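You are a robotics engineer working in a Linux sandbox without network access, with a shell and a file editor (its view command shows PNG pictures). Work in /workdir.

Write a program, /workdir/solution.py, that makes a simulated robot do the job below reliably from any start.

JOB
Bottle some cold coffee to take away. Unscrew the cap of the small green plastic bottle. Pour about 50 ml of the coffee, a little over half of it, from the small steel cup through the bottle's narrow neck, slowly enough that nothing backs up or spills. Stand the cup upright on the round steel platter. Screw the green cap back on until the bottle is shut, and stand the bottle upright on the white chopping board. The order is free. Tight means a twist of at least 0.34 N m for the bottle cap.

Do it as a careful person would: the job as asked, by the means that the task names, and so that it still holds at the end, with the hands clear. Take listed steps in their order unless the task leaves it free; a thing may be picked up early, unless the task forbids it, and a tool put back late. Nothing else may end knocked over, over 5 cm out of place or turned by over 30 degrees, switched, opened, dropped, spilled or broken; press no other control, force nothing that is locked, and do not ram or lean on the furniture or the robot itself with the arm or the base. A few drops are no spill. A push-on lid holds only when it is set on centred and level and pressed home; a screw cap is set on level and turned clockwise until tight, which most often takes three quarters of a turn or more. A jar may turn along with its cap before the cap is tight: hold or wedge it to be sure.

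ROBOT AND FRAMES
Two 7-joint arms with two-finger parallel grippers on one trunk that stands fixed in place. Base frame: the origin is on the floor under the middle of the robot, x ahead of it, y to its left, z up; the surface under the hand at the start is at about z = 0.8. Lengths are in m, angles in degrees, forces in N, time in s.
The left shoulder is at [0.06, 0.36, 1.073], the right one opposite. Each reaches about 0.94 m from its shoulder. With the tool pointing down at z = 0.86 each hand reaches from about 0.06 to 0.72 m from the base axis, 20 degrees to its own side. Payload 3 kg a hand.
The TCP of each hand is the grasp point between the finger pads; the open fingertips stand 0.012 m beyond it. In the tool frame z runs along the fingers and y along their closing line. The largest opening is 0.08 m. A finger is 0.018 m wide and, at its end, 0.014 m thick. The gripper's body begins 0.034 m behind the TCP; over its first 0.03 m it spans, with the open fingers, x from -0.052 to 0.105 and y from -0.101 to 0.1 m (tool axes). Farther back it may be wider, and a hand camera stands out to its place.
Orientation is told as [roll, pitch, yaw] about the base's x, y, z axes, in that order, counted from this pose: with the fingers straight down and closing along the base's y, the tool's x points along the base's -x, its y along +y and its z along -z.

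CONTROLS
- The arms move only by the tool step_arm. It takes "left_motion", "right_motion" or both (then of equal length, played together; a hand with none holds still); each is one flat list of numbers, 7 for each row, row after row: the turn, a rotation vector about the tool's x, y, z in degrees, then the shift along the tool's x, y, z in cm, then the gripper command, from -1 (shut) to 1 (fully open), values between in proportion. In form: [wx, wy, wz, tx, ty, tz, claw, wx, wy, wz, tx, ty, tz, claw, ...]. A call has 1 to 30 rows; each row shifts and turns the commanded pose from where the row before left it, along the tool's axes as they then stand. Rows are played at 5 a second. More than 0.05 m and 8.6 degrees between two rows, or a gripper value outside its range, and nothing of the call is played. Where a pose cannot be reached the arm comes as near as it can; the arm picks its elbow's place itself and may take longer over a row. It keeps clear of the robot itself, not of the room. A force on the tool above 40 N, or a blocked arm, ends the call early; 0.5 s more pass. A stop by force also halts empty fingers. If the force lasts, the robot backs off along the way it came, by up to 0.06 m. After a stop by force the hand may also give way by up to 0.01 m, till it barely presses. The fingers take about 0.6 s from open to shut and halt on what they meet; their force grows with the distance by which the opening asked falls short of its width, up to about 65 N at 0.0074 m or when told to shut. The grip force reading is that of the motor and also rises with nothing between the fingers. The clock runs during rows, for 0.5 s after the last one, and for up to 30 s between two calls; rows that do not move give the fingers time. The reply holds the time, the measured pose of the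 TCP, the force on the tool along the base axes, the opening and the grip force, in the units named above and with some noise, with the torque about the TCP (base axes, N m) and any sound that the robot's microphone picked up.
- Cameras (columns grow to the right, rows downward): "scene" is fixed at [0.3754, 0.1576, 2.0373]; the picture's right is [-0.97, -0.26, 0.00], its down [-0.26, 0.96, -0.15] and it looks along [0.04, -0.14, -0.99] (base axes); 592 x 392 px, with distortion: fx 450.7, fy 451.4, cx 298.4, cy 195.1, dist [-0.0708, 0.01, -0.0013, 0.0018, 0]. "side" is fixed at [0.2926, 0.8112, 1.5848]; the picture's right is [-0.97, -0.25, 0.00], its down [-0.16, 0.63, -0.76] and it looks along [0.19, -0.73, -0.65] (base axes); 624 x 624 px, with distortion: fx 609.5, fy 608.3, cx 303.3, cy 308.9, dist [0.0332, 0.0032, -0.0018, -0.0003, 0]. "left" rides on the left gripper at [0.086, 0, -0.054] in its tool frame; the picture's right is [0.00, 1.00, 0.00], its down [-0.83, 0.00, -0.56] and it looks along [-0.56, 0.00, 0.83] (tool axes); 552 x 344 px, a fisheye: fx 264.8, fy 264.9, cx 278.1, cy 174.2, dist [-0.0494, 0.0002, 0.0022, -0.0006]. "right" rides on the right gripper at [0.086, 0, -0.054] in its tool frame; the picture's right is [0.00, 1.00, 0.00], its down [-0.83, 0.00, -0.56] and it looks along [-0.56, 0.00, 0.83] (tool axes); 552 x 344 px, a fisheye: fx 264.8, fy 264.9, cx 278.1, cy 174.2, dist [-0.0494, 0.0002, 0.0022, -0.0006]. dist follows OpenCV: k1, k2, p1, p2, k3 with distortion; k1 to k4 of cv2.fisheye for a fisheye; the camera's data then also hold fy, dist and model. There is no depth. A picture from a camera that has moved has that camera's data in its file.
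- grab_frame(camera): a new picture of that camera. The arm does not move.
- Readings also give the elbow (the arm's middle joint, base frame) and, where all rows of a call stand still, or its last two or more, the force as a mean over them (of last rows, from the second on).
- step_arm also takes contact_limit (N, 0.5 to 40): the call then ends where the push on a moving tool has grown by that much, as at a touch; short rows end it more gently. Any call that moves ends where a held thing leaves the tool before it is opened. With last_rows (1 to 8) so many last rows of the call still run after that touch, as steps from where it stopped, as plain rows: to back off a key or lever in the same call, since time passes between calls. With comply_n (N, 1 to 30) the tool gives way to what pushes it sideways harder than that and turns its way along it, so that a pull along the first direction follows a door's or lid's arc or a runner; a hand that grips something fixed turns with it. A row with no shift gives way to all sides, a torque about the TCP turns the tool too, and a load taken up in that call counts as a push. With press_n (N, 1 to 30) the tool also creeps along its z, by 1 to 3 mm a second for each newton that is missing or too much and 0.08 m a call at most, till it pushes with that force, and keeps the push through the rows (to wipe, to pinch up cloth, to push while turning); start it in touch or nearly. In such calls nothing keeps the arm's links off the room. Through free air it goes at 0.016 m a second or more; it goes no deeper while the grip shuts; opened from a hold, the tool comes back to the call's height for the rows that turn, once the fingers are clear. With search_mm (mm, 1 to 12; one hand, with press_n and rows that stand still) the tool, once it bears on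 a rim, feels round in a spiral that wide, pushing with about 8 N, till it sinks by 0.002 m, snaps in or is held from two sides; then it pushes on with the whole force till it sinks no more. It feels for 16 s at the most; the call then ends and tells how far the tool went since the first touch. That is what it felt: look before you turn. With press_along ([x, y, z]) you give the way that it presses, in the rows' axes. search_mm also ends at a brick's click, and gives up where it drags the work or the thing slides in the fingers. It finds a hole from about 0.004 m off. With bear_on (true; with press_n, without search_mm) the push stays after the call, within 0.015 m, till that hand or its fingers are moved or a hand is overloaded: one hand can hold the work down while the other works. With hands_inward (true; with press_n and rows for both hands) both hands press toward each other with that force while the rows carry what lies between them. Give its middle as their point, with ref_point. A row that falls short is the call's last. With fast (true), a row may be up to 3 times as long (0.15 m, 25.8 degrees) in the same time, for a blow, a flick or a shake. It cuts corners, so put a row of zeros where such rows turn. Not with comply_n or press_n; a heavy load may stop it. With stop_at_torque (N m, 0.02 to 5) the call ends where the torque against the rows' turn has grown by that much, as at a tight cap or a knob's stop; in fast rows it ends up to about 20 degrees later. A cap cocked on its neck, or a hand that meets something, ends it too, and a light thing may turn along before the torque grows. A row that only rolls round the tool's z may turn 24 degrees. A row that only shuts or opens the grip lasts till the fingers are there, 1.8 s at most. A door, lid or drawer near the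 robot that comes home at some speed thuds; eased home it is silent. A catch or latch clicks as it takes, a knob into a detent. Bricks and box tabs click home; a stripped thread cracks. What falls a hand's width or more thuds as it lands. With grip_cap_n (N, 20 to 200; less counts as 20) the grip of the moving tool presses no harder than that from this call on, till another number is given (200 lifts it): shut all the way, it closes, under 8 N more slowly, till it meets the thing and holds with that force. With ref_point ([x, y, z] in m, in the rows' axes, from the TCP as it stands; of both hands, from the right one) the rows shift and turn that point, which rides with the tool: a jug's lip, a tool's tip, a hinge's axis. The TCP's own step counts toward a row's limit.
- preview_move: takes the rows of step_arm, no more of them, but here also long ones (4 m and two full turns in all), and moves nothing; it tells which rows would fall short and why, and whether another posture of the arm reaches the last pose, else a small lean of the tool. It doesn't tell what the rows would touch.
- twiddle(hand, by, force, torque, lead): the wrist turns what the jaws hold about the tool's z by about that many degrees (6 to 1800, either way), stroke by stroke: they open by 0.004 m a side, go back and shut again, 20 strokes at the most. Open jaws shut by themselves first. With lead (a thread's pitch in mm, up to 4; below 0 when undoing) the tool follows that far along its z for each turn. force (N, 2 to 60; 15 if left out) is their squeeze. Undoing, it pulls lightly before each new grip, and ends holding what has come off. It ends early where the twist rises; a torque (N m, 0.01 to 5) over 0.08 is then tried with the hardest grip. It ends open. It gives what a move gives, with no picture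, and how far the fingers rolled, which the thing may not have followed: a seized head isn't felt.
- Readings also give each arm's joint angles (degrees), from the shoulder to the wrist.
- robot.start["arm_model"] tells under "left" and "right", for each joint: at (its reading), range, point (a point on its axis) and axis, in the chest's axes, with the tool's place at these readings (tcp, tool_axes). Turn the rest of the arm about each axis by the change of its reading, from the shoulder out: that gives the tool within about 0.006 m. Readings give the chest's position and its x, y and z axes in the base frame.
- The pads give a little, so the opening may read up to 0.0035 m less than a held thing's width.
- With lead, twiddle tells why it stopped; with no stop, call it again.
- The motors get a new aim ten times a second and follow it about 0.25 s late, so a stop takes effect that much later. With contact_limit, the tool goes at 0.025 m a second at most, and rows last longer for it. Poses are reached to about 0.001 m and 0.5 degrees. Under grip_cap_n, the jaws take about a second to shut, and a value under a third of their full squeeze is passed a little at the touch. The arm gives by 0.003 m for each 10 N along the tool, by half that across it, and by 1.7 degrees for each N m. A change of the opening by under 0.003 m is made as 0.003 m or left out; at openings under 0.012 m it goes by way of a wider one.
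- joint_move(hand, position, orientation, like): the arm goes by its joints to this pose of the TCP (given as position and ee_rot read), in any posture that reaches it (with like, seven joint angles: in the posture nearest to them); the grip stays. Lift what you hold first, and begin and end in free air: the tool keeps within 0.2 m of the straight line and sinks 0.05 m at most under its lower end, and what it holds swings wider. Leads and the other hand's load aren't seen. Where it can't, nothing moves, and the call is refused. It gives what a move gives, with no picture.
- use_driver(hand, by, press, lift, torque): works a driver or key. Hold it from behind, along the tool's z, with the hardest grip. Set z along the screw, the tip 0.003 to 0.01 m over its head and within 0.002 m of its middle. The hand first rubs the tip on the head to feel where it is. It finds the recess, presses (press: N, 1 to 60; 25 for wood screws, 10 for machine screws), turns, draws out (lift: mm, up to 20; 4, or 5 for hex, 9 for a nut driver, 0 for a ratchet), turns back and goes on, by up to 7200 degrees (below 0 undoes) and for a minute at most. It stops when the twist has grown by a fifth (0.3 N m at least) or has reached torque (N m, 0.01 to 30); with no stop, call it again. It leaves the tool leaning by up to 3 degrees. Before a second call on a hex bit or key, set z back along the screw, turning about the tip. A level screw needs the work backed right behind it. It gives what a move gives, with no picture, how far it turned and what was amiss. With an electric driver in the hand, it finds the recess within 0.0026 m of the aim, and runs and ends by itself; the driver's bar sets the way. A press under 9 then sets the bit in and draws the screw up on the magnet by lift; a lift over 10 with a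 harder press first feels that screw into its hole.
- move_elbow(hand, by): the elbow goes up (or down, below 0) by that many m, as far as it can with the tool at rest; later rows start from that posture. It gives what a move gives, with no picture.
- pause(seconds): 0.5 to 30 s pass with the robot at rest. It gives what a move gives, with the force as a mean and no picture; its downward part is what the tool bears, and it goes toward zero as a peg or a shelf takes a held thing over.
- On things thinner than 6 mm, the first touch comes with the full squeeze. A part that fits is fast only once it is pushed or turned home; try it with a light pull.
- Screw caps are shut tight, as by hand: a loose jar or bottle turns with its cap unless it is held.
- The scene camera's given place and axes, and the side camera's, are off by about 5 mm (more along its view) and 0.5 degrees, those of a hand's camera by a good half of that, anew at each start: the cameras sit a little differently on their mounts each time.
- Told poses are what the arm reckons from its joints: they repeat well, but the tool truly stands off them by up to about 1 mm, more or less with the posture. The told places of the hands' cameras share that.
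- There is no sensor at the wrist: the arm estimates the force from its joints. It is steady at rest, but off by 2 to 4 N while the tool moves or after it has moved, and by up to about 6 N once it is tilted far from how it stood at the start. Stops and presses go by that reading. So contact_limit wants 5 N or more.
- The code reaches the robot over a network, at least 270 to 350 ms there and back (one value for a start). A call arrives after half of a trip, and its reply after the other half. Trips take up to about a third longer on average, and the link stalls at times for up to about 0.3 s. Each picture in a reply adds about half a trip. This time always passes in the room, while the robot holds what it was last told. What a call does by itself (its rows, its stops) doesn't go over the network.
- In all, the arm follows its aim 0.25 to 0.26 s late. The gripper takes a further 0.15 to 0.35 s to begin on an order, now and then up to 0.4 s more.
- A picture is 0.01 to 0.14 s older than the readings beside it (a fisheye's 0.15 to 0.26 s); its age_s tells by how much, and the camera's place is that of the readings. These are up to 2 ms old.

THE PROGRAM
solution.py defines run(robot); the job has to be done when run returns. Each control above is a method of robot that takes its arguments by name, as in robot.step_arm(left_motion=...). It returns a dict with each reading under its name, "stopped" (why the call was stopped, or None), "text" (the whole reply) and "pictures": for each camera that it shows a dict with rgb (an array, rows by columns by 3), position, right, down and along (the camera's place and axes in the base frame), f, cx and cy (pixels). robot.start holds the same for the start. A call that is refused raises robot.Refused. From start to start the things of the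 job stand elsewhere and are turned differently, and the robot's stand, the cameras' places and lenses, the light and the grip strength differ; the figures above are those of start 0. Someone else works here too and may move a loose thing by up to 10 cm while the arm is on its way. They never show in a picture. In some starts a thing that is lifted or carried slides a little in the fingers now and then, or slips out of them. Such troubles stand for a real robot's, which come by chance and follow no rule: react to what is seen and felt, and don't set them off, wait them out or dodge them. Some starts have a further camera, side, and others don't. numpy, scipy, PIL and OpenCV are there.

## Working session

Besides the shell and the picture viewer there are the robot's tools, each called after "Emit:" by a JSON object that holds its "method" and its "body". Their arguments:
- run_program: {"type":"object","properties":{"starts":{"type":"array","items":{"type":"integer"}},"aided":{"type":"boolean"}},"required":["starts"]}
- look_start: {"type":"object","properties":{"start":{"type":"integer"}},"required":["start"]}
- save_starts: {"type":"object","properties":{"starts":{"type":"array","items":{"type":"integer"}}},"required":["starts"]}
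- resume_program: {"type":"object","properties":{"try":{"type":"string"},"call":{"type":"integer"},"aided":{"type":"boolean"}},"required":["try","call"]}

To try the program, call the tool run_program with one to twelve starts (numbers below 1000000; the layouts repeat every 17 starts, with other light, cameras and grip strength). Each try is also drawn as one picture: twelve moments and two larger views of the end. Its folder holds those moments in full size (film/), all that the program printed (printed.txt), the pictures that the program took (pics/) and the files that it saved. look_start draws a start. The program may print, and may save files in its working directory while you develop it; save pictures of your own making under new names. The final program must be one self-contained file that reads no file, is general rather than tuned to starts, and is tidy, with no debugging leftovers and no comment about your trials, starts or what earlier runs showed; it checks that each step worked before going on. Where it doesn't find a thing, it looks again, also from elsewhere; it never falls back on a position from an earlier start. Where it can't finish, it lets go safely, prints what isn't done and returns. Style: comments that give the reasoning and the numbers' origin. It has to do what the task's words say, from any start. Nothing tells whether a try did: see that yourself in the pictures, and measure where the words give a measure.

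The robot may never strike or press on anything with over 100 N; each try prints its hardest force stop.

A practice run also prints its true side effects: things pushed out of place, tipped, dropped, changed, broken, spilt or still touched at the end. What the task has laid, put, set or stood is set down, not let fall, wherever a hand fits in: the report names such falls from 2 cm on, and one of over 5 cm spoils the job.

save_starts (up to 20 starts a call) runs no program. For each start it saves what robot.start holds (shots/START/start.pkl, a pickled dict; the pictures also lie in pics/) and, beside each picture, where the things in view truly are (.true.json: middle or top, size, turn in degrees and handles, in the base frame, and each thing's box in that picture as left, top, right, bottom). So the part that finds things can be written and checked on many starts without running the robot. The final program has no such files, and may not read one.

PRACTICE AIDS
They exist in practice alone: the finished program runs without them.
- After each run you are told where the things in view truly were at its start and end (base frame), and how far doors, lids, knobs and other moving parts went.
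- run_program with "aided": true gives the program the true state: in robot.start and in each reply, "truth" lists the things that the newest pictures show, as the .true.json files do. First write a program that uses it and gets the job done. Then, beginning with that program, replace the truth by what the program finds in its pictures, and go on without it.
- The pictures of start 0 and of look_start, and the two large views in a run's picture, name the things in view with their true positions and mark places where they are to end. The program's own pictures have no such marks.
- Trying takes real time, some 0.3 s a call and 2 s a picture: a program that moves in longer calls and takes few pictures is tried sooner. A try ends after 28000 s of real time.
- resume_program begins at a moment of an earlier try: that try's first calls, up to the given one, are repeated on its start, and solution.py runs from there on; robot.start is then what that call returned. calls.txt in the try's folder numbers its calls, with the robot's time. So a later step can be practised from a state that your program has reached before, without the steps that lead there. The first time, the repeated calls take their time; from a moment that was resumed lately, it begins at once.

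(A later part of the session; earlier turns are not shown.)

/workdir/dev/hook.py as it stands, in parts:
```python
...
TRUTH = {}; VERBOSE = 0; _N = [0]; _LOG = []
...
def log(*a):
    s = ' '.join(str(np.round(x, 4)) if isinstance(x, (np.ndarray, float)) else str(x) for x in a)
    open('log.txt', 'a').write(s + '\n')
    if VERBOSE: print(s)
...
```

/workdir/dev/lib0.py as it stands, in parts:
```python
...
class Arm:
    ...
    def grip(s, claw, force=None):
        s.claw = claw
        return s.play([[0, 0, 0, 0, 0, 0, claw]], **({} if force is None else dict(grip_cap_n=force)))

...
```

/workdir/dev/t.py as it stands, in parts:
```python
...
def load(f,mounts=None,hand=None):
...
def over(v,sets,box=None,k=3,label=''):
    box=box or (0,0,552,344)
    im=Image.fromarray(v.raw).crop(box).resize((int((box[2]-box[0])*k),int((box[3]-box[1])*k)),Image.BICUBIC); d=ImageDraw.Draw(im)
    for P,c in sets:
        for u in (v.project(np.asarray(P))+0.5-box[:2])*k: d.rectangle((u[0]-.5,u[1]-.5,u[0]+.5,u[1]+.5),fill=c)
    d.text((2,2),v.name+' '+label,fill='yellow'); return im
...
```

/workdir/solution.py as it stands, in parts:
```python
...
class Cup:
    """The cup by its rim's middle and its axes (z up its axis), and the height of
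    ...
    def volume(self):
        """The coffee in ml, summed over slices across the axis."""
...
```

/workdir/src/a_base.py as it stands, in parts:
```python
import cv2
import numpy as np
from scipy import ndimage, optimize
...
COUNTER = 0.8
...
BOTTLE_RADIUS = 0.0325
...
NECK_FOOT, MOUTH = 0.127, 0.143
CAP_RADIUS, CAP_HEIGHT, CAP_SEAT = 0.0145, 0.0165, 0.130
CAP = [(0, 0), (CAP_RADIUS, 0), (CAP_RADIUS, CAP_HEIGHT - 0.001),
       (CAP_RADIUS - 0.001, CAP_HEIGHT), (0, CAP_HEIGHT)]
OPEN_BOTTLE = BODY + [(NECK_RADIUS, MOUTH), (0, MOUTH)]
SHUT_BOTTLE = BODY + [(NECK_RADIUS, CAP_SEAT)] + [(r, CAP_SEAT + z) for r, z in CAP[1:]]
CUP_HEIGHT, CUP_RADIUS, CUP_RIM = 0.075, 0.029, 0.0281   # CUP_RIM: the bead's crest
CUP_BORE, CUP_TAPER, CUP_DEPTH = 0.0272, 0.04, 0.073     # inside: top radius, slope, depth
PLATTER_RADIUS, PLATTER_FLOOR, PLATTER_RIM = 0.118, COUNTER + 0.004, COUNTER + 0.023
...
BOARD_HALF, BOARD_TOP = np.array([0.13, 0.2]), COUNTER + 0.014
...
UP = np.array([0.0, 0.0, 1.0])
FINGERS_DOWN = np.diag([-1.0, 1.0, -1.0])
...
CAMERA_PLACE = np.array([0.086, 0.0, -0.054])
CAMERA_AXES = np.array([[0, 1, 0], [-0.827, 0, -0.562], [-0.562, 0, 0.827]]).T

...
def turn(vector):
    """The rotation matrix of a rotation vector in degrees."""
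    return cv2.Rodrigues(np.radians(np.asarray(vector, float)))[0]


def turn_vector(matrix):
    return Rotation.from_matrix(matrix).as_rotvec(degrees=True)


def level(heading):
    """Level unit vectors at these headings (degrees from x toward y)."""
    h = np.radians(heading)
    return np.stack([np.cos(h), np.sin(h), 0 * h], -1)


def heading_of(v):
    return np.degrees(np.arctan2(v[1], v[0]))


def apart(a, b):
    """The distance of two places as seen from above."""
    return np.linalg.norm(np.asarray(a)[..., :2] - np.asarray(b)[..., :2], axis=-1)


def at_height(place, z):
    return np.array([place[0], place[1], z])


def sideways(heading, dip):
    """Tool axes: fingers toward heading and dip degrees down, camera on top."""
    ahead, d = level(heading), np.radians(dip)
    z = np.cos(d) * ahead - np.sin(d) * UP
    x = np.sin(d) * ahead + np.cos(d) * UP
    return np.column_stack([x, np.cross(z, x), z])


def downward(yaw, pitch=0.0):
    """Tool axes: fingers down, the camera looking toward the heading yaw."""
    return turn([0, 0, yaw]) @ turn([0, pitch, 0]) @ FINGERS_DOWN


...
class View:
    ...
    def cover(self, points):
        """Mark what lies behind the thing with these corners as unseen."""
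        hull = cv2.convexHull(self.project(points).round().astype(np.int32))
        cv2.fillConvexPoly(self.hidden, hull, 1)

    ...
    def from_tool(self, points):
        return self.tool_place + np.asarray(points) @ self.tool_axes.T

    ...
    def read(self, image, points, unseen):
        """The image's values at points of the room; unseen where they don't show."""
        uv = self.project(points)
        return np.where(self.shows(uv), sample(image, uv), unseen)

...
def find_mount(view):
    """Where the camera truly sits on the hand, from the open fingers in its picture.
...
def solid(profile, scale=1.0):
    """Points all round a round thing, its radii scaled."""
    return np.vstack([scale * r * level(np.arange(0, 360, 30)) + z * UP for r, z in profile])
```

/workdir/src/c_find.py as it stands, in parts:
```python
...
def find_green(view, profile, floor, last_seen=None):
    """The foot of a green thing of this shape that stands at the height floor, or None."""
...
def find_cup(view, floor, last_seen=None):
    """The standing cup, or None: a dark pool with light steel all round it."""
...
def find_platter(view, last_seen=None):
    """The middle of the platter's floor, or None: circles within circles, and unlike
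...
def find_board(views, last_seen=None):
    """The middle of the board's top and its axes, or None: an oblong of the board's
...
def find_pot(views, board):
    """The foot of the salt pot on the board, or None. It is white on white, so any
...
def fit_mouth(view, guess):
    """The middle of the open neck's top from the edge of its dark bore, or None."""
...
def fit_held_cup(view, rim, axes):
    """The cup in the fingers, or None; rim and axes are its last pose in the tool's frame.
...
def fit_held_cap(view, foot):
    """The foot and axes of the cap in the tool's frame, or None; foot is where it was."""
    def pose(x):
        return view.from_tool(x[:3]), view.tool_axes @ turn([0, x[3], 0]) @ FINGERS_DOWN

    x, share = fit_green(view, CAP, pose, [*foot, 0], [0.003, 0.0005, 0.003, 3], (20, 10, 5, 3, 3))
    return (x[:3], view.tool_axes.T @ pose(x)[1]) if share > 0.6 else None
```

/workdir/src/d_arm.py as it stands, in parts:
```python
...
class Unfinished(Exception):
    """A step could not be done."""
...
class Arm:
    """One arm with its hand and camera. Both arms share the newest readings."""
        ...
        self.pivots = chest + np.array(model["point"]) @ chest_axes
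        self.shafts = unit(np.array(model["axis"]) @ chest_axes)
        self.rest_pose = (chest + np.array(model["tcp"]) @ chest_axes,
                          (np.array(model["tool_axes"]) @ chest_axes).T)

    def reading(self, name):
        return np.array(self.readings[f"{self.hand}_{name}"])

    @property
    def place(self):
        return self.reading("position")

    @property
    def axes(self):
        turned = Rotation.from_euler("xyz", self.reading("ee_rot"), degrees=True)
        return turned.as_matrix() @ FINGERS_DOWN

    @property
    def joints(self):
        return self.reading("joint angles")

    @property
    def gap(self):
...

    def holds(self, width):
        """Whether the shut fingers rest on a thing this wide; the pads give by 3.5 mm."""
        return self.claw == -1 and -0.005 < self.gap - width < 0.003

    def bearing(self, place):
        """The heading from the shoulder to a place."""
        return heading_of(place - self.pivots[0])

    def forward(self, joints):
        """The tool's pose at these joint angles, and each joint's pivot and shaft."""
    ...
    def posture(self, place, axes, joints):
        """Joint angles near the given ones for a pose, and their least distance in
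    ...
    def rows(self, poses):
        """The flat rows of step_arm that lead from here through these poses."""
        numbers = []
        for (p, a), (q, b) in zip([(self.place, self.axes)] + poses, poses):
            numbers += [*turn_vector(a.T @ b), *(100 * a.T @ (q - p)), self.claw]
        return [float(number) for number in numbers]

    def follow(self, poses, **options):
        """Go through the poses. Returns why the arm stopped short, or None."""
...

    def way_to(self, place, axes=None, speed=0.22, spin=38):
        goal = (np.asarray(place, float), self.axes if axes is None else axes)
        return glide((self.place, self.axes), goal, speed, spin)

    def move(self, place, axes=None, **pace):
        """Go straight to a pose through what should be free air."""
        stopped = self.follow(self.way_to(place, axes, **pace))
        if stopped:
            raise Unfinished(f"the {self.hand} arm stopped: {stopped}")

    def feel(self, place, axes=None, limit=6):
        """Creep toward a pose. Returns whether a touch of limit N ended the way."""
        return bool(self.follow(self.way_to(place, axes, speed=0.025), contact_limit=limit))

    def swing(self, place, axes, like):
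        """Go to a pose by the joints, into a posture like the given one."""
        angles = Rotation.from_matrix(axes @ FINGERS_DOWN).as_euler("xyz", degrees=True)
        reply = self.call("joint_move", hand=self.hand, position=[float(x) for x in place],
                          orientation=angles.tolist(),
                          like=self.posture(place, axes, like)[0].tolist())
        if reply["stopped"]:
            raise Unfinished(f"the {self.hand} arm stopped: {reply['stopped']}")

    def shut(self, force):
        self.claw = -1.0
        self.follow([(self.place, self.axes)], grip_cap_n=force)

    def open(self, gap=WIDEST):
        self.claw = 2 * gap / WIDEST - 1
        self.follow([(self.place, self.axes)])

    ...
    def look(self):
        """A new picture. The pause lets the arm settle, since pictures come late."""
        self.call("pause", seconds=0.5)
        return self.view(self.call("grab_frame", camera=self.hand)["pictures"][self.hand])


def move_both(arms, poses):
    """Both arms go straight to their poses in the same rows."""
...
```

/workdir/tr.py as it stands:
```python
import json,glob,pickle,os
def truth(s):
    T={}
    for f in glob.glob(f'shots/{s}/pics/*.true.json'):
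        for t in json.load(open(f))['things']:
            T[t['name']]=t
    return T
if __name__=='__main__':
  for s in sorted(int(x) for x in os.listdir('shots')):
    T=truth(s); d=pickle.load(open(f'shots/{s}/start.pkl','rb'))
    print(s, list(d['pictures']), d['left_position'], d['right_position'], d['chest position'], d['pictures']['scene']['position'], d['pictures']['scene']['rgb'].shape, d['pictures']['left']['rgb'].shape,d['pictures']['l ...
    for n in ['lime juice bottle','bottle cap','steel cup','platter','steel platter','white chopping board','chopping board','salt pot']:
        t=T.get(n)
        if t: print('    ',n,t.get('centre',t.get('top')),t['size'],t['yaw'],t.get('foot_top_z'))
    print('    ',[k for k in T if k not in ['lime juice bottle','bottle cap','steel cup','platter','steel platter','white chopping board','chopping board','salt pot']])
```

```bash
cd /workdir; cat > src/e_job.py <<'EOF'


# ------------------------------------------------------------------- the job
Grip = namedtuple("Grip", "height short dip width force posture headings")
# The left hand takes things from the side: this high above the foot, this far short
# of the axis (the palm is near), at one of these headings from the shoulder's bearing,
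# best first. It holds the bottle from the robot's side and the cup from the left.
BOTTLE_GRIP = Grip(0.053, 0.004, 6, 2 * BOTTLE_RADIUS, 45, (30, 15, 10, 140, -110, 60, -15),
                   (50, 58, 42, 66, 74, 34, 82, 90, 98, 106, 114))
CUP_GRIP = Grip(0.048, 0.005, 15, 0.056, 40, (10, 15, 0, 140, 90, 65, 20),
                (-65, -57, -73, -49, -81, -41, -89, -33, -97, -105))
FROM_ABOVE = (0, 0, 0, 125, 0, 55, 0)     # a posture with the fingers down
OVERHEAD = 1.05                           # a sideways hand this high clears the bottle
# Both hands look down from x = 0.42, z = 1.22 (clear of the press's lid) at these y.
LOOKOUTS = [(0.5, -0.42), (0.25, -0.17), (0.1, -0.32), (0.38, -0.55), (0.65, -0.1)]

CAP_GRIP = 0.013          # the TCP above the cap's foot; the fingertips end just short of it
CAP_FORCE = 60
PITCH = 0.003             # the cap rises this much in a turn
TIGHT = 0.48              # N m: the 0.34 asked for, and more than the reading's error on top
STROKE = 190              # degrees; the wrist has 325, and the elbow's drift uses some

PORTION = 50.5            # ml; the half is for drops that stay on the rim and the neck
# Coffee starts to run at 0.5 mm above the lip and stands 3.4 mm above it when the cup
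# tips at 5 degrees/s, which gives 11 ml/s. The sheet is wider than the bore at the lip
# but has drawn together 20 mm lower, where it has also flown 6.5 mm forward.
FIRST_HEAD, RUNNING_HEAD, FALL, THROW = 0.0005, 0.0034, 0.02, 0.0065


def lookout(y):
    return np.array([0.42, y, 1.22]), downward(0, 14)


def tilt_that_leaves(volume, head):
    """The cup's tilt at which it holds this much with the coffee head above the lip."""
    tilts = np.arange(88.0, 10.0, -1.0)
    held = [Cup(np.zeros(3), turn([0, tilt, 0]), head - CUP_BORE * np.sin(np.radians(tilt))).volume()
            for tilt in tilts]
    return np.interp(volume, held, tilts)


def hand_room(place, heading, other):
    """How far a sideways hand that comes up to place passes from another thing's axis."""
    ahead, aside = (other - place) @ level(heading), abs((other - place) @ level(heading + 90))
    body = np.hypot(max(ahead + 0.038, -0.35 - ahead, 0), max(aside - 0.101, 0))
    fingers = np.hypot(max(ahead - 0.01, -0.35 - ahead, 0), max(aside - 0.065, 0))
    return min(body, fingers)


class Job:
    """What is known of the things, and the steps. A step that fails can be begun anew."""

    def __init__(self, robot):
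        readings = dict(robot.start)
        self.left, self.right = self.arms = [Arm(robot, readings, hand) for hand in ("left", "right")]
        self.posture = FROM_ABOVE                  # the left arm's
        self.bottle = self.cup = self.platter = self.board = self.pot = None
        self.capped = True
        self.cup_in_hand = None                    # its rim and axes in the tool's frame
        self.coffee = self.coffee_at_first = None  # ml in the cup

    # ........................................................... looking
    def find_bottle(self, view, last_seen):
        return find_green(view, SHUT_BOTTLE if self.capped else OPEN_BOTTLE, COUNTER, last_seen)

    def notice(self, view, anywhere=False):
        """Bring the feet of bottle and cup up to date. Returns those that showed."""
        cup = None if self.cup_in_hand else find_cup(view, COUNTER, None if anywhere else self.cup)
        feet = {"bottle": self.find_bottle(view, None if anywhere else self.bottle),
                "cup": cup and cup.rim - CUP_HEIGHT * UP}
        feet = {name: foot for name, foot in feet.items() if foot is not None}
        self.bottle, self.cup = feet.get("bottle", self.bottle), feet.get("cup", self.cup)
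        return feet

    def survey(self):
        mounts = {arm: [] for arm in self.arms}
        for count, ys in enumerate(LOOKOUTS, 1):
            move_both(self.arms, [lookout(y) for y in ys])
            for arm in self.arms[::-1]:
                view = arm.look()
                mount = find_mount(view)
                if mount is not None:
                    mounts[arm].append(mount)
                    arm.mount = np.mean(mounts[arm], axis=0)
                self.notice(view, anywhere=True)
                if self.platter is None and arm is self.left:
                    self.platter = find_platter(view)
            missing = [name for name in ("bottle", "cup", "platter") if getattr(self, name) is None]
            missing += [f"{arm.hand} fingers" for arm in self.arms if not mounts[arm]]
            if count >= 2 and not missing:
                return
        raise Unfinished("no sight of the " + ", ".join(missing))

    def search(self, name):
        """Look for the bottle or the cup from above with the empty left hand."""
        y = getattr(self, name)[1]
        for aside in (0.05, 0.2, -0.05):
            self.bring_left(*lookout(max(y + aside, 0.0)), FROM_ABOVE)
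            if name in self.notice(self.left.look(), anywhere=True):
                return
        raise Unfinished(f"no sight of the {name}")

    def survey_board(self):
        views = []
        for _, y in LOOKOUTS:
            self.right.move(*lookout(y))
            views.append(self.right.look())
            self.board = find_board(views) if len(views) >= 2 else None
            if self.board:
                self.pot = find_pot(views, self.board)
                return
        raise Unfinished("no sight of the board")

    # ..................................................... the left hand
    def bring_left(self, place, axes, posture):
        """Go up clear of everything, then to a pose overhead in the given posture."""
        left = self.left
        if left.place[2] < OVERHEAD - 0.01:
            left.move(at_height(left.place, OVERHEAD))
        if posture == self.posture:
            left.move(place, axes)
        else:
            left.swing(place, axes, posture)
        self.posture = posture

    def easiest(self, grip, place, poses_at, other=None):
        """The heading at which the poses leave most room to the joints' limits (20
        degrees are plenty) and to the other thing (30 mm are)."""
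        def ease(heading):
            room = min(self.left.posture(*pose, grip.posture)[1] for pose in poses_at(heading)) / 20
            if other is not None:
                room = min(room, (hand_room(place, heading, other) - BOTTLE_RADIUS) / 0.03)
            return room

        eases = {}
        for heading in self.left.bearing(place) + np.array(grip.headings):
            eases[heading] = ease(heading)
            if eases[heading] >= 1:
                break
        return max(eases, key=eases.get)

    def take_sideways(self, name, other, grip):
        """Close the left hand on the bottle or the cup. It comes in by stages and looks
        at each, since either may have been moved meanwhile."""
        left = self.left

        def stages(heading):
            axes = sideways(heading, grip.dip)
            goal = at_height(getattr(self, name), COUNTER + grip.height) - grip.short * axes[:, 2]
            return [(at_height(goal - 0.15 * axes[:, 2], OVERHEAD), axes),
                    (goal - 0.1 * axes[:, 2] + 0.06 * UP, axes),
                    (goal - 0.05 * axes[:, 2] + 0.005 * UP, axes), (goal, axes)]

        for _ in range(6):
            planned = getattr(self, name), getattr(self, other)
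            heading = self.easiest(grip, planned[0], lambda h: stages(h)[::3], planned[1])
            self.bring_left(*stages(heading)[0], grip.posture)
            for stage, speed in ((1, 0.2), (2, 0.12), (3, 0.07)):
                seen = name in self.notice(left.look())
                if not seen or apart([getattr(self, name), getattr(self, other)], planned).max() > 0.025:
                    break
                left.move(*stages(heading)[stage], speed=speed)
            else:
                left.shut(grip.force)
                if left.holds(grip.width):
                    return
                self.let_go_sideways()
            if not seen:
                self.search(name)
        raise Unfinished(f"no hold on the {name}")

    def let_go_sideways(self):
        self.left.open()
        self.cup_in_hand = None
        self.left.move(self.left.place - 0.07 * self.left.axes[:, 2], speed=0.1)

    def hold_bottle(self):
        if not self.left.holds(BOTTLE_GRIP.width):
            self.clear_right()
            self.take_sideways("bottle", "cup", BOTTLE_GRIP)

    # .................................................... the right hand
    def clear_right(self):
        """Take the right hand up and aside, out of the left arm's way."""
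        right = self.right
        if right.place[2] < 1.02:
            right.move(at_height(right.place, 1.03))
        y = min(self.bottle[1] - 0.33, -0.2)
        if right.place[1] > y + 0.01:
            right.roll_to(20)
            right.move([0.42, y, right.place[2]], downward(20))

    def wound(self, place, share):
        """The right hand's yaw over a place with this share of a stroke, counted from
        the middle of the wrist's range, already turned anticlockwise."""
        right = self.right
        return right.bearing(place) + 30 + share * STROKE

    def look_from_right(self):
        """A view in which the left hand and a held cap are marked as in the way."""
        view = self.right.look()
        if self.left.holds(BOTTLE_GRIP.width):
            view.cover(self.left.place + CAMERA_BOX @ self.left.axes.T)
        if self.right.holds(2 * CAP_RADIUS):
            view.cover(view.from_tool(solid(CAP, 1.1) @ FINGERS_DOWN + CAP_GRIP * UP))
        return view

    def centre_over_bottle(self, last_yaw):
        """Bring the right hand over the bottle's top. It looks from two opposite sides,
        across the left hand, so that the camera's own errors cancel."""
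        right = self.right
        first = np.clip(heading_of(self.left.axes[:, 2]) - 80,
                        self.wound(self.bottle, -0.65), self.wound(self.bottle, -0.3))
        yaws = sorted([first, first + 180], key=lambda yaw: -abs(yaw - last_yaw))
        height = self.bottle[2] + MOUTH + 0.05
        if apart(right.place, self.bottle) > 0.05:
            right.move(at_height(self.bottle, max(min(right.place[2], 1.08), height)), downward(20))
        tops = []
        for yaw in yaws:
            right.roll_to(yaw)
            right.move(at_height(self.bottle, height), downward(yaw))
            view = self.look_from_right()
            profile = SHUT_BOTTLE if self.capped else OPEN_BOTTLE
            foot = find_green(view, profile, self.bottle[2], self.bottle)
            if foot is not None and not self.capped:
                foot = fit_mouth(view, foot + MOUTH * UP)
            if foot is None:
                raise Unfinished("no sight of the bottle's top")
            tops.append(foot)
        self.bottle = at_height(np.mean(tops, axis=0), self.bottle[2])
        if apart(*tops) > 0.008:
            raise Unfinished("the bottle's top doesn't stay in place")
        right.roll_to(last_yaw)

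    def grip_cap(self, yaw, risen=0.0):
        """Close the right hand on the cap, which stands risen above its seat."""
        right = self.right
        right.roll_to(yaw)
        right.move(self.bottle + (CAP_SEAT + risen + CAP_GRIP) * UP, downward(yaw), speed=0.07)
        right.shut(CAP_FORCE)
        if not right.holds(2 * CAP_RADIUS):
            right.open()
            raise Unfinished("no hold on the cap")

    def screw(self, steps, press=0.0, **options):
        """Turn the cap clockwise by these steps in degrees, following the thread, and
        press m deeper than that. Returns the angle turned and why it stopped."""
        right = self.right
        place, axes, wrist = right.place, right.axes, right.yaw
        poses = [(place - (press + angle / 360 * PITCH) * UP, axes @ turn([0, 0, angle]))
                 for angle in np.cumsum(steps)]
        stopped = right.follow(poses, **options)
        return wrist - right.yaw, stopped

    def unscrew(self):
        right = self.right
        self.hold_bottle()
        start = self.wound(self.bottle, -0.5)
        self.centre_over_bottle(start)
        for stroke in range(5):
            self.grip_cap(start, min(stroke, 1) * STROKE / 360 * PITCH)
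            # The first 30 degrees, in which the cap breaks loose, go slowly.
            self.screw([-5] * 6 + [-20] * 8)
            # The thread is longer than one stroke. A light pull tells whether it has ended.
            if stroke and not right.feel(right.place + 0.018 * UP, limit=8):
                if right.holds(2 * CAP_RADIUS):
                    break
            right.open(0.045)
        else:
            raise Unfinished("the cap doesn't come off")
        self.capped = False
        self.clear_right()
        self.let_go_sideways()

    def set_cap_on(self):
        """Lower the held cap over the neck, level and centred, until it bears on the thread."""
        right = self.right
        usual = CAP_GRIP * UP, FINGERS_DOWN
        foot, axes = fit_held_cap(right.look(), usual[0]) or usual
        # The fit is good to 1.5 mm and 3 degrees; only more than that is a slide.
        if abs(foot[0]) < 0.0015 and abs(turn_vector(axes @ FINGERS_DOWN)[1]) < 3:
            foot, axes = foot * UP, FINGERS_DOWN
        yaw = self.wound(self.bottle, 0.5)
        self.centre_over_bottle(yaw)
        tool = turn(yaw * UP) @ axes.T
        seated = self.bottle + CAP_SEAT * UP - tool @ foot
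        right.move(seated + 0.017 * UP, tool, speed=0.07)
        right.feel(seated - 0.003 * UP, tool)
        # On the thread it stands 2 mm above its seat; on the neck's rim, 13.
        if right.place[2] > seated[2] + 0.007:
            right.follow([(right.place, right.axes)] * 3, press_n=8, search_mm=4)
        if right.place[2] > seated[2] + 0.007:
            right.move(right.place + 0.04 * UP)
            raise Unfinished("the cap doesn't go over the neck")
        right.open(0.045)
        self.capped = True

    def screw_on(self):
        right = self.right
        if self.board is None:
            self.survey_board()
        self.hold_bottle()
        start = self.wound(self.bottle, 0.5)
        if self.capped:
            self.centre_over_bottle(start)
        else:
            self.set_cap_on()
        turned = 0
        for _ in range(5):
            self.grip_cap(start, max(270 - turned, 0) / 360 * PITCH)
            # A stop comes 0.25 s late, so only the first half turn, which is always
            # free, goes fast. 1 mm of the arm's give presses the cap on with 3 N.
            calls = [[3.0] * 30] * 2 if turned else [[STROKE / 15] * 15]
            for steps in calls:
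                angle, stopped = self.screw(steps, 0.0 if turned else 0.001,
                                            stop_at_torque=TIGHT if turned else TIGHT / 2)
                turned += angle
                if stopped:
                    break
            if stopped and "torque" in stopped and turned > STROKE:
                return
            if stopped:
                # Stiff so soon, it is cocked: back it off, so that it drops level.
                self.screw([-turned / 15 - 3] * 15)
                turned = 0
            right.open(0.045)
        raise Unfinished("the cap doesn't get tight")

    # ............................................................ the cup
    def look_at_held_cup(self):
        """Measure the cup in the fingers anew. Returns it and the view around it."""
        left = self.left
        for _ in range(2):
            view = left.look()
            if not left.holds(CUP_GRIP.width):
                self.cup = at_height(left.place, COUNTER)
                self.let_go_sideways()
                raise Unfinished("the cup slipped out of the fingers")
            cup = fit_held_cup(view, *self.cup_in_hand)
            if cup:
                self.cup_in_hand = (cup.rim - left.place) @ left.axes, left.axes.T @ cup.axes
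                view.cover(cup.rim + solid([(CUP_RADIUS, 0), (CUP_RADIUS, -CUP_HEIGHT)], 1.05) @ cup.axes.T)
                return cup, view
            left.move(left.place + 0.01 * UP, speed=0.05)
        raise Unfinished("the cup's rim doesn't show")

    def cup_pose(self, lip, heading, tilt=0.0):
        """The tool's pose that has the cup tipped toward heading with its lip here."""
        rim, axes = self.cup_in_hand
        tool = sideways(heading, tilt + np.degrees(np.arctan2(-axes[2, 2], axes[0, 2])))
        return lip - CUP_RIM * sideways(heading, tilt)[:, 2] - tool @ rim, tool

    def carry_cup(self, lip, heading, tilt=0.0):
        self.left.move(*self.cup_pose(lip, heading, tilt), speed=0.13, spin=22)

    def take_cup(self):
        self.take_sideways("cup", "bottle", CUP_GRIP)
        axes = sideways(0, CUP_GRIP.dip).T
        self.cup_in_hand = axes[:, 2] * (CUP_HEIGHT - CUP_GRIP.height) + CUP_GRIP.short * UP, axes
        self.coffee = self.look_at_held_cup()[0].volume()
        self.coffee_at_first = self.coffee_at_first or self.coffee

    def lift_cup(self):
        if not self.cup_in_hand:
            self.take_cup()
        # At this height the cup's foot and the hand pass over the open bottle.
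        self.left.move(at_height(self.left.place, COUNTER + MOUTH + 0.07), speed=0.12)

    def come_up_to_mouth(self, first_tilt, last_tilt):
        """Bring the cup up to the bottle by stages and tip it, short of running over.
        Returns the mouth, measured in one picture with the lip, and the heading."""
        back = 0.13
        for _ in range(6):
            mouth = planned = at_height(self.bottle, COUNTER + MOUTH)
            heading = self.easiest(CUP_GRIP, mouth, lambda h: [
                self.cup_pose(mouth - 0.1 * level(h) + 0.07 * UP, h),
                self.cup_pose(mouth + FALL * UP, h, last_tilt)])
            self.carry_cup(mouth - back * level(heading) + 0.1 * UP, heading)
            seen = self.notice(self.look_at_held_cup()[1])
            back = 0.13 if seen else 0.22
            if not seen or apart(self.bottle, planned) > 0.025:
                continue
            mouth = at_height(self.bottle, COUNTER + MOUTH)
            for short, above, tilt in ((0.045, 0.04, first_tilt - 25), (0.02, 0.025, first_tilt - 10)):
                self.carry_cup(mouth - short * level(heading) + above * UP, heading, tilt)
                mouth = fit_mouth(self.look_at_held_cup()[1], mouth)
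                if mouth is None:
                    break
            else:
                self.bottle = at_height(mouth, COUNTER)
                return mouth, heading
        raise Unfinished("no sight of the bottle's mouth")

    def pour(self):
        """Tip the cup steadily as far as leaves the right rest in it, then right it at
        once: a stream that falters dribbles. The level afterward tells what went out."""
        left = self.left
        self.lift_cup()
        rest = max(self.coffee_at_first - PORTION, 0.0)
        for _ in range(3):
            if self.coffee < rest + 6:
                print(f"Poured about {self.coffee_at_first - self.coffee:.0f} ml.")
                return
            first = tilt_that_leaves(self.coffee, FIRST_HEAD)
            last = tilt_that_leaves(rest, RUNNING_HEAD)
            mouth, heading = self.come_up_to_mouth(first, last)

            def pose(tilt, throw):
                return self.cup_pose(mouth - throw * level(heading) + FALL * UP, heading, tilt)

            left.move(*pose(first - 3, 0.002), speed=0.03, spin=10)
            self.look_at_held_cup()
            # The first and last drops fall straight; the lip draws back while the stream runs.
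            tilts = np.linspace(first - 3, last, min(int(last - first) + 4, 26))[1:]
            poses = [pose(t, np.interp(t, [first + 1, first + 5], [0.002, THROW])) for t in tilts]
            poses += [pose(last - by, share * THROW)
                      for by, share in ((5, 0.7), (12, 0.25), (19, 0.1), (24, 0), (27, 0))]
            left.follow(poses)
            self.carry_cup(mouth - 0.06 * level(heading) + 0.05 * UP, heading)
            self.coffee = self.look_at_held_cup()[0].volume()
        raise Unfinished("too little coffee went out")

    def set_cup_down(self, spot, heading):
        """Lower the upright cup until it stands at this spot, and let go."""
        lip = spot + CUP_HEIGHT * UP + CUP_RIM * level(heading)
        self.carry_cup(lip + 0.01 * UP, heading)
        if not self.left.feel(*self.cup_pose(lip - 0.008 * UP, heading)):
            raise Unfinished("nothing bears the cup")
        self.cup = spot
        self.let_go_sideways()

    def stand_cup(self):
        left = self.left
        if not self.cup_in_hand:
            self.lift_cup()

        def lip(heading, back, above):
            return self.platter + (CUP_HEIGHT + above) * UP + (CUP_RIM - back) * level(heading)

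        # The cup hides what is under it: look from well behind, then from just above the rim.
        for back in (0.12, 0.2, 0.05, 0.12, 0.2):
            heading = self.easiest(CUP_GRIP, self.platter, lambda h: [
                self.cup_pose(lip(h, back, 0.1), h), self.cup_pose(lip(h, 0, 0), h)], self.bottle)
            for stage in ((back, 0.1), (0, 0.035)):
                self.carry_cup(lip(heading, *stage), heading)
                platter = find_platter(self.look_at_held_cup()[1], self.platter)
                if platter is None:
                    break
                if apart(platter, self.platter) > 0.02:
                    self.platter = platter
                    break
            else:
                break
        else:
            raise Unfinished("no sight of the platter")
        self.set_cup_down(self.platter, heading)
        left.move(left.place + 0.1 * UP)
        if not find_cup(left.look(), PLATTER_FLOOR, self.platter):
            raise Unfinished("the cup isn't seen standing on the platter")

    # ......................................................... the bottle
    def stand_bottle(self):
        """Carry the shut bottle by its cap, low and round the salt pot, to the board."""
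        left, right = self.arms
        if left.holds(BOTTLE_GRIP.width):
            self.let_go_sideways()
            left.move(left.place - 0.04 * left.axes[:, 2] + 0.06 * UP)
            left.move(left.place + [0, 0.2, 0.1], turn(25 * UP) @ left.axes)
        if not right.holds(2 * CAP_RADIUS):
            right.open()
            yaw = self.wound(self.bottle, -0.3)
            self.centre_over_bottle(yaw)
            self.grip_cap(yaw)
        middle, axes = self.board
        spot, way = middle, []
        if self.pot is not None:
            spot = middle + 0.045 * axes[:, 1] * np.sign((middle - self.pot) @ axes[:, 1])
            if apart(np.linspace(self.bottle, spot), self.pot).min() < 0.105:
                way = [self.pot + [-0.11, side, 0] for side in (0.06, -0.06)]
        height = BOARD_TOP + CAP_SEAT + CAP_GRIP
        right.move(at_height(right.place, height + 0.015), speed=0.06)
        for place in way + [spot]:
            right.move(at_height(place, height + 0.015), downward(-20), speed=0.15)
        right.look()
        if not right.feel(at_height(spot, height - 0.008)):
            raise Unfinished("nothing bears the bottle")
        right.move(right.place + 0.001 * UP)
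        right.open(0.04)
        right.look()
        right.open()
        right.look()
        right.move(at_height(spot, 1.06))
        if find_green(right.look(), SHUT_BOTTLE, BOARD_TOP, spot) is None:
            raise Unfinished("the bottle isn't seen standing on the board")


def run(robot):
    job = Job(robot)
    steps = [("find the things", job.survey), ("unscrew the cap", job.unscrew),
             ("pour the coffee", job.pour), ("stand the cup on the platter", job.stand_cup),
             ("screw the cap on", job.screw_on), ("stand the bottle on the board", job.stand_bottle)]
    for number, (name, step) in enumerate(steps):
        for _ in range(TRIES):
            try:
                step()
                break
            except (Unfinished, robot.Refused) as trouble:
                print(f"Trying to {name}: {trouble}")
        else:
            print("Not done: " + "; ".join(name for name, _ in steps[number:]) + ".")
            return
    print("Done.")
EOF
python - <<'EOF'
s=open('/workdir/src/a_base.py').read()
s=s.replace('import cv2\n','from collections import namedtuple\n\nimport cv2\n',1)
s=s.replace('CAMERA_AXES = ','''CAMERA_BOX = np.mgrid[0.06:0.11:2j, -0.024:0.024:2j, -0.085:-0.035:2j].reshape(3, -1).T
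CAMERA_AXES = ''',1)
open('/workdir/src/a_base.py','w').write(s)
s=open('/workdir/src/d_arm.py').read()
s=s.replace('''    def holds(self''','''    @property
    def yaw(self):
        """The yaw of a hand that points down, on the turn that the wrist is wound to."""
        about = self.bearing(self.place) - self.joints[6]
        return about + (heading_of(-self.axes[:, 0]) - about + 180) % 360 - 180

    def holds(self''')
s=s.replace('''    def feel(self''','''    def roll_to(self, yaw):
        """Roll the hand about its own axis, which may go three times as fast."""
        angle = self.yaw - yaw
        if abs(angle) > 25:
            angles = np.linspace(0, angle, int(abs(angle) / 22) + 2)[1:]
            self.check(self.follow([(self.place, self.axes @ turn([0, 0, a])) for a in angles]))

    def feel(self''')
s=s.replace('''        stopped = self.follow(self.way_to(place, axes, **pace))
        if stopped:
            raise Unfinished(f"the {self.hand} arm stopped: {stopped}")
''','''        self.check(self.follow(self.way_to(place, axes, **pace)))
        if np.linalg.norm(self.place - place) > 0.006:
            raise Unfinished(f"the {self.hand} arm fell short")
''')
s=s.replace('''        if reply["stopped"]:
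            raise Unfinished(f"the {self.hand} arm stopped: {reply['stopped']}")
''','''        self.check(reply["stopped"])
''')
s=s.replace('''    def way_to(self''','''    def check(self, stopped):
        if stopped:
            raise Unfinished(f"the {self.hand} arm stopped: {stopped}")

    def way_to(self''')
open('/workdir/src/d_arm.py','w').write(s)
s=open('/workdir/src/e_job.py').read()
s=s.replace('\n\ndef lookout','\nTRIES = 3\n\n\ndef lookout',1).replace('0.0065\n\n\nTRIES','0.0065\n\nTRIES')
# rows faster than 8.6 degrees must be pure rolls: follow the thread in rows of their own
s=s.replace('''        poses = [(place - (press + angle / 360 * PITCH) * UP, axes @ turn([0, 0, angle]))
                 for angle in np.cumsum(steps)]
''','''        # Only a pure roll may go fast. So the hand first goes to the middle of the
        # thread's way, and the arm's give takes up the other 0.8 mm at either end.
        place = place - (press + np.sum(steps) / 720 * PITCH) * UP
        poses = [(place, axes @ turn([0, 0, angle])) for angle in np.cumsum([0, *steps])]
''')
open('/workdir/src/e_job.py','w').write(s)
s=open('/workdir/src/d_arm.py').read().replace("return [float(number) for number in numbers]","return np.round(numbers, 5).tolist()"); open('/workdir/src/d_arm.py','w').write(s)
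EOF
cat >> dev/hook.py <<'EOF'
def _short(r):
    if isinstance(r, Cup): return f'Cup({r.rim.round(4)} tilt {r.tilt:.1f} {r.volume():.1f}ml)'
    if isinstance(r, tuple): return f'{np.round(r[0], 4)} {turn_vector(r[1]).round(1)}'
    return None if r is None else np.round(r, 4)
def _wrap(name, thing):
    f = globals().get(name)
    if f is None: return
    def g(*a, **k):
        r = f(*a, **k); t = TRUTH.get(thing)
        log('     ', name, _short(r), *(['true', t.get('centre', t.get('top')), t['yaw']] if t else [])); return r
    globals()[name] = g
for _n, _t in (('find_green', 'lime juice bottle'), ('find_cup', 'steel cup'), ('find_platter', 'platter'), ('find_board', 'chopping board'), ('find_pot', 'salt pot'),
               ('fit_mouth', 'lime juice bottle'), ('fit_held_cup', ''), ('fit_held_cap', 'bottle cap'), ('find_mount', '')): _wrap(_n, _t)
_print = print
def print(*a):
    open('log.txt', 'a').write('PRINT ' + ' '.join(map(str, a)) + '\n'); _print(*a)
EOF
cat > dev/b.sh <<'EOF'
#!/bin/bash
# b.sh [final] : build solution.py
cd /workdir; if [ "$1" = final ]; then cat src/[a-z]_*.py > solution.py; else cat src/[a-z]_*.py dev/hook.py $1 > solution.py; fi; python -m pyflakes solution.py 2>/dev/null; python -c "import solution"
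EOF
chmod +x dev/b.sh; echo "TRIES = 1" > /tmp/x.py; dev/b.sh /tmp/x.py; cat > dev/h1.py <<'EOF'
import sys
sys.path.insert(0,'/workdir/dev')
from t import *
from tr import truth
class Rb: pass
for s in range(17):
    r=Rb(); r.start=pickle.load(open(f'/workdir/shots/{s}/start.pkl','rb')); T=truth(s); j=Job(r); L=j.left
    B,C,P=at_height(T['lime juice bottle']['centre'],.8),at_height(T['steel cup']['centre'],.8),np.array(T['platter']['top'])
    axes=sideways(0,15).T; j.cup_in_hand=axes[:,2]*.027+.005*UP,axes
    def st(X,g):
        def f(h):
            a=sideways(h,g.dip); goal=X+g.height*UP-g.short*a[:,2]; return [(at_height(goal-.15*a[:,2],OVERHEAD),a),(goal,a)]
        return f
    m=B+MOUTH*UP; out=[]; t0=time.time()
    for g,X,f,o in ((BOTTLE_GRIP,B,st(B,BOTTLE_GRIP),C),(CUP_GRIP,C,st(C,CUP_GRIP),B),(CUP_GRIP,m,lambda h:[j.cup_pose(m-.1*level(h)+.07*UP,h),j.cup_pose(m+FALL*UP,h,72)],None),(CUP_GRIP,P,lambda h:[j.cup_pose(P+.175*UP-.09*level(h),h),j.cup_pose(P+.075*UP+.028*level(h),h)],B)):
        h=j.easiest(g,X,f,o); out.append(f"{h:5.0f}({h-L.bearing(X):4.0f}) {[int(L.posture(*p,g.posture)[1]) for p in f(h)]} {'' if o is None else int(1000*hand_room(X,h,o)-32)}")
    print(s,' | '.join(out),round(time.time()-t0,1))
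EOF
python dev/h1.py
```

```text
0    11(  50) [35, 49] 40 |   -92( -65) [34, 35] 119 |  -120( -81) [67, 27]  |   -60( -65) [30, 32] 343 0.2
1     4(  50) [37, 50] 134 |   -88( -65) [35, 36] 211 |  -127( -81) [65, 27]  |   -33( -65) [29, 30] 577 0.2
2    14(  50) [24, 36] 91 |   -80( -65) [34, 34] 134 |  -117( -81) [58, 27]  |   -30( -65) [31, 32] 471 0.2
3    -1(  50) [35, 49] 120 |   -95( -65) [28, 27] 208 |  -132( -81) [67, 26]  |   -64( -73) [26, 22] 454 0.3
4     4(  58) [23, 27] 150 |   -98( -81) [32, 20] 222 |  -119( -65) [28, 25]  |   -20( -65) [21, 21] 503 0.2
5    25(  66) [26, 24] 103 |   -83( -65) [26, 25] 78 |  -146(-105) [58, 19]  |   -56( -81) [31, 24] 307 0.4
6    32(  58) [25, 30] 87 |   -74( -65) [36, 38] 61 |   -91( -65) [30, 20]  |   -32( -65) [37, 39] 374 0.1
7    19(  50) [29, 42] 62 |   -80( -65) [29, 29] 143 |  -112( -81) [64, 27]  |   -53( -65) [23, 23] 318 0.2
8    10(  50) [20, 31] 142 |   -75( -65) [29, 29] 177 |  -113( -73) [44, 21]  |   -45( -65) [34, 36] 387 0.2
9    12(  50) [23, 35] 91 |   -85( -65) [44, 46] 87 |  -119( -81) [57, 27]  |   -57( -65) [31, 33] 299 0.2
10     7(  50) [45, 50] 85 |   -95( -65) [35, 36] 162 |  -116( -73) [66, 23]  |   -74( -65) [23, 22] 363 0.2
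11    26(  58) [21, 25] 131 |   -65( -65) [23, 21] 153 |   -97( -65) [26, 21]  |   -31( -65) [35, 37] 390 0.1
12    16(  66) [28, 28] 193 |   -78( -73) [27, 20] 221 |  -115( -65) [24, 20]  |   -40( -65) [23, 23] 382 0.2
13    52(  66) [26, 23] 62 |  -101( -97) [61, 52] 35 |  -119(-105) [58, 18]  |   -23( -65) [39, 41] 324 0.5
14     2(  50) [23, 35] 101 |   -91( -65) [35, 37] 132 |  -129( -81) [57, 27]  |   -53( -73) [26, 22] 425 0.2
15    11(  50) [39, 51] 161 |   -78( -65) [35, 36] 238 |  -112( -73) [66, 21]  |   -33( -65) [33, 34] 554 0.2
16    12(  50) [45, 51] 138 |   -81( -65) [40, 42] 219 |  -111( -73) [66, 23]  |   -38( -65) [31, 33] 539 0.2
```

```bash
cd /workdir; python - <<'EOF'
s=open('/workdir/src/e_job.py').read()
s=s.replace('back = 0.13\n','back = 0.19\n').replace('back = 0.13 if seen else 0.22','back = 0.19 if seen else 0.28').replace('self.cup_pose(mouth - 0.1 * level(h) + 0.07 * UP, h)','self.cup_pose(mouth - back * level(h) + 0.1 * UP, h)')
s=s.replace('for back in (0.12, 0.2, 0.05, 0.12, 0.2):','for back in (0.17, 0.25, 0.1, 0.17, 0.25):').replace('lip(h, back, 0.1)','lip(h, back, 0.06)').replace('((back, 0.1), (0, 0.035))','((back, 0.06), (0, 0.035))')
open('/workdir/src/e_job.py','w').write(s)
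s=open('/workdir/dev/h1.py').read().replace('m-.1*level(h)+.07*UP','m-.19*level(h)+.1*UP').replace('P+.175*UP-.09*level(h)','P+.135*UP-.142*level(h)').replace("' | '.join(out)","' | '.join(out[2:])")
open('/workdir/dev/h1.py','w').write(s)
EOF
python dev/h1.py | awk 'NR%2==0||NR==5||NR==13'; dev/b.sh /tmp/x.py
```

```text
1  -127( -81) [61, 27]  |   -33( -65) [34, 30] 577 0.2
3  -132( -81) [63, 26]  |   -64( -73) [33, 22] 454 0.2
4  -119( -65) [36, 25]  |   -20( -65) [28, 21] 503 0.2
5  -146(-105) [57, 19]  |   -56( -81) [40, 24] 307 0.4
7  -112( -81) [68, 27]  |   -53( -65) [29, 23] 318 0.2
9  -119( -81) [68, 27]  |   -57( -65) [36, 33] 299 0.2
11   -97( -65) [35, 21]  |   -31( -65) [40, 37] 390 0.1
12  -115( -65) [33, 20]  |   -40( -65) [29, 23] 382 0.3
13  -119(-105) [54, 18]  |   -23( -65) [44, 41] 324 0.6
15  -112( -73) [69, 21]  |   -33( -65) [38, 34] 554 0.2
```

Emit:
{"method": "run_program", "body": {"starts": [13,9], "aided": true}}

```text
start 13: the program ran to its end; ended at 38 s after 23 calls; force stops 0; side effects: lime bottle is still touched; picture: runs/022_start13/film.png
truly, at the start (base frame, m): lime juice bottle middle [0.414, 0.27, 0.871], turned 9.0 degrees; steel cup middle [0.509, 0.328, 0.838], turned 96.0 degrees; platter top [0.44, 0.701, 0.804], turned -85.0 degrees; white chopping board top [0.442, -0.319, 0.814], turned -174.0 degrees; bottle cap middle [0.414, 0.27, 0.938], turned 9.0 degrees; slice of bread middle [0.717, -0.187, 1.004]; slice of bread middle [0.719, -0.186, 0.991]; slice of bread middle [0.719, -0.187, 0.979]; left press lid middle [0.817, -0.134, 1.051], turned to 17.5 degrees (shut 0.0, open 42.0); slice of bread middle [0.719, -0.187, 0.966]; left press dial middle [0.611, -0.15, 0.864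], turned to 0.0 degrees (shut 0.0, open 240.0); slice of bread middle [0.661, 0.121, 0.81]
truly, at the end (base frame, m): lime juice bottle middle [0.414, 0.27, 0.872], turned 9.0 degrees; steel cup middle [0.509, 0.328, 0.838], turned 96.0 degrees; platter top [0.44, 0.701, 0.804], turned -85.0 degrees; white chopping board top [0.442, -0.319, 0.814], turned -174.0 degrees; bottle cap middle [0.414, 0.27, 0.938], turned 9.0 degrees; right counter drawer middle [0.504, 0.347, 0.676], slid to 0.0 (shut 0.0, open 0.38); slice of bread middle [0.661, 0.237, 0.81]; slice of bread middle [0.661, 0.121, 0.81]; bread tray middle [0.72, 0.18, 0.807], turned 180.0 degrees; slice of cheese middle [0.7, 0.425, 0.811]; slice of cheese middle [0.7, 0.425, 0.808]; side plate middle [0.7, 0.425, 0.81], turned 180.0 degrees; slice of bread middle [0.777, 0.238, 0.81]; slice of bread middle [0.776, 0.121, 0.81]; slice of tomato middle [0.645, 0.59, 0.808], turned 180.0 degrees; left press dial middle [0.611, -0.15, 0.864], turned to 0.0 degrees (shut 0.0, open 240.0)
truly, parts that move: left press lid turns from 0 (shut) to 42 (open) degrees: 17.5 at the start, 17.5 to 17.5 on the way, 17.5 at the end; left press dial turns from 0 (shut) to 240 (open) degrees: 0 at the start, 0 to 0 on the way, 0 at the end; right press dial turns from 0 (shut) to 240 (open) degrees: 0 at the start, 0 to 0 on the way, 0 at the end; right press lid turns from 0 (shut) to 42 (open) degrees: 20.5 at the start, 20.5 to 20.5 on the way, 20.5 at the end; right counter drawer slides from 0 (shut) to 380 (open) mm: 0 at the start, 0 to 0 on the way, 0 at the end
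Trying to unscrew the cap: the right arm fell short
Not done: unscrew the cap; pour the coffee; stand the cup on the platter; screw the cap on; stand the bottle on the board.

start 9: the program ran to its end; ended at 42 s after 27 calls; force stops 0; side effects: lime bottle is still touched; picture: runs/022_start9/film.png
truly, at the start (base frame, m): lime juice bottle middle [0.461, 0.045, 0.871], turned 44.0 degrees; steel cup middle [0.564, 0.173, 0.838], turned -123.0 degrees; platter top [0.51, 0.42, 0.804], turned 180.0 degrees; white chopping board top [0.519, -0.44, 0.814], turned -7.0 degrees; slice of bread middle [0.767, -0.337, 1.004]; salt pot cap middle [0.503, -0.271, 0.965], turned -7.0 degrees; slice of bread middle [0.769, -0.336, 0.991]; slice of bread middle [0.769, -0.337, 0.979]; slice of bread middle [0.769, -0.337, 0.966]; left press lid middle [0.867, -0.284, 1.051], turned to 17.5 degrees (shut 0.0, open 42.0); drip tray middle [0.678, -0.404, 0.915], turned 180.0 degrees; left press dial middle [0.66, -0.3, 0.864], turned to 0.0 degrees (shut 0.0, open 240.0); salt pot middle [0.503, -0.271, 0.887], turned -7.0 degrees; bottle cap middle [0.461, 0.045, 0.938], turned 44.0 degrees; right press lid middle [0.87, -0.528, 1.058], turned to 20.5 degrees (shut 0.0, open 42.0); chopping board middle [0.524, -0.402, 0.807], turned -7.0 degrees
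truly, at the end (base frame, m): lime juice bottle middle [0.461, 0.044, 0.872], turned 43.0 degrees; steel cup middle [0.564, 0.173, 0.838], turned -123.0 degrees; platter top [0.51, 0.42, 0.804], turned 180.0 degrees; white chopping board top [0.519, -0.44, 0.814], turned -7.0 degrees; bottle cap middle [0.461, 0.044, 0.938], turned 43.0 degrees; right counter drawer middle [0.554, 0.197, 0.676], slid to 0.0 (shut 0.0, open 0.38); slice of bread middle [0.711, 0.087, 0.81]; slice of bread middle [0.711, -0.029, 0.81]; bread tray middle [0.77, 0.03, 0.807], turned 180.0 degrees; salt pot middle [0.503, -0.271, 0.887], turned -7.0 degrees; salt pot cap middle [0.503, -0.271, 0.965], turned -7.0 degrees; slice of bread middle [0.827, 0.088, 0.81]; slice of cheese middle [0.75, 0.275, 0.811]; slice of cheese middle [0.75, 0.275, 0.808]; side plate middle [0.75, 0.275, 0.81], turned 180.0 degrees; slice of bread middle [0.826, -0.029, 0.81]
truly, parts that move: left press lid turns from 0 (shut) to 42 (open) degrees: 17.5 at the start, 17.5 to 17.5 on the way, 17.5 at the end; left press dial turns from 0 (shut) to 240 (open) degrees: 0 at the start, 0 to 0 on the way, 0 at the end; right press lid turns from 0 (shut) to 42 (open) degrees: 20.5 at the start, 20.5 to 20.5 on the way, 20.5 at the end; right counter drawer slides from 0 (shut) to 380 (open) mm: 0 at the start, 0 to 0 on the way, 0 at the end
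Trying to unscrew the cap: no sight of the bottle's top
Not done: unscrew the cap; pour the coffee; stand the cup on the platter; screw the cap on; stand the bottle on the board.
```

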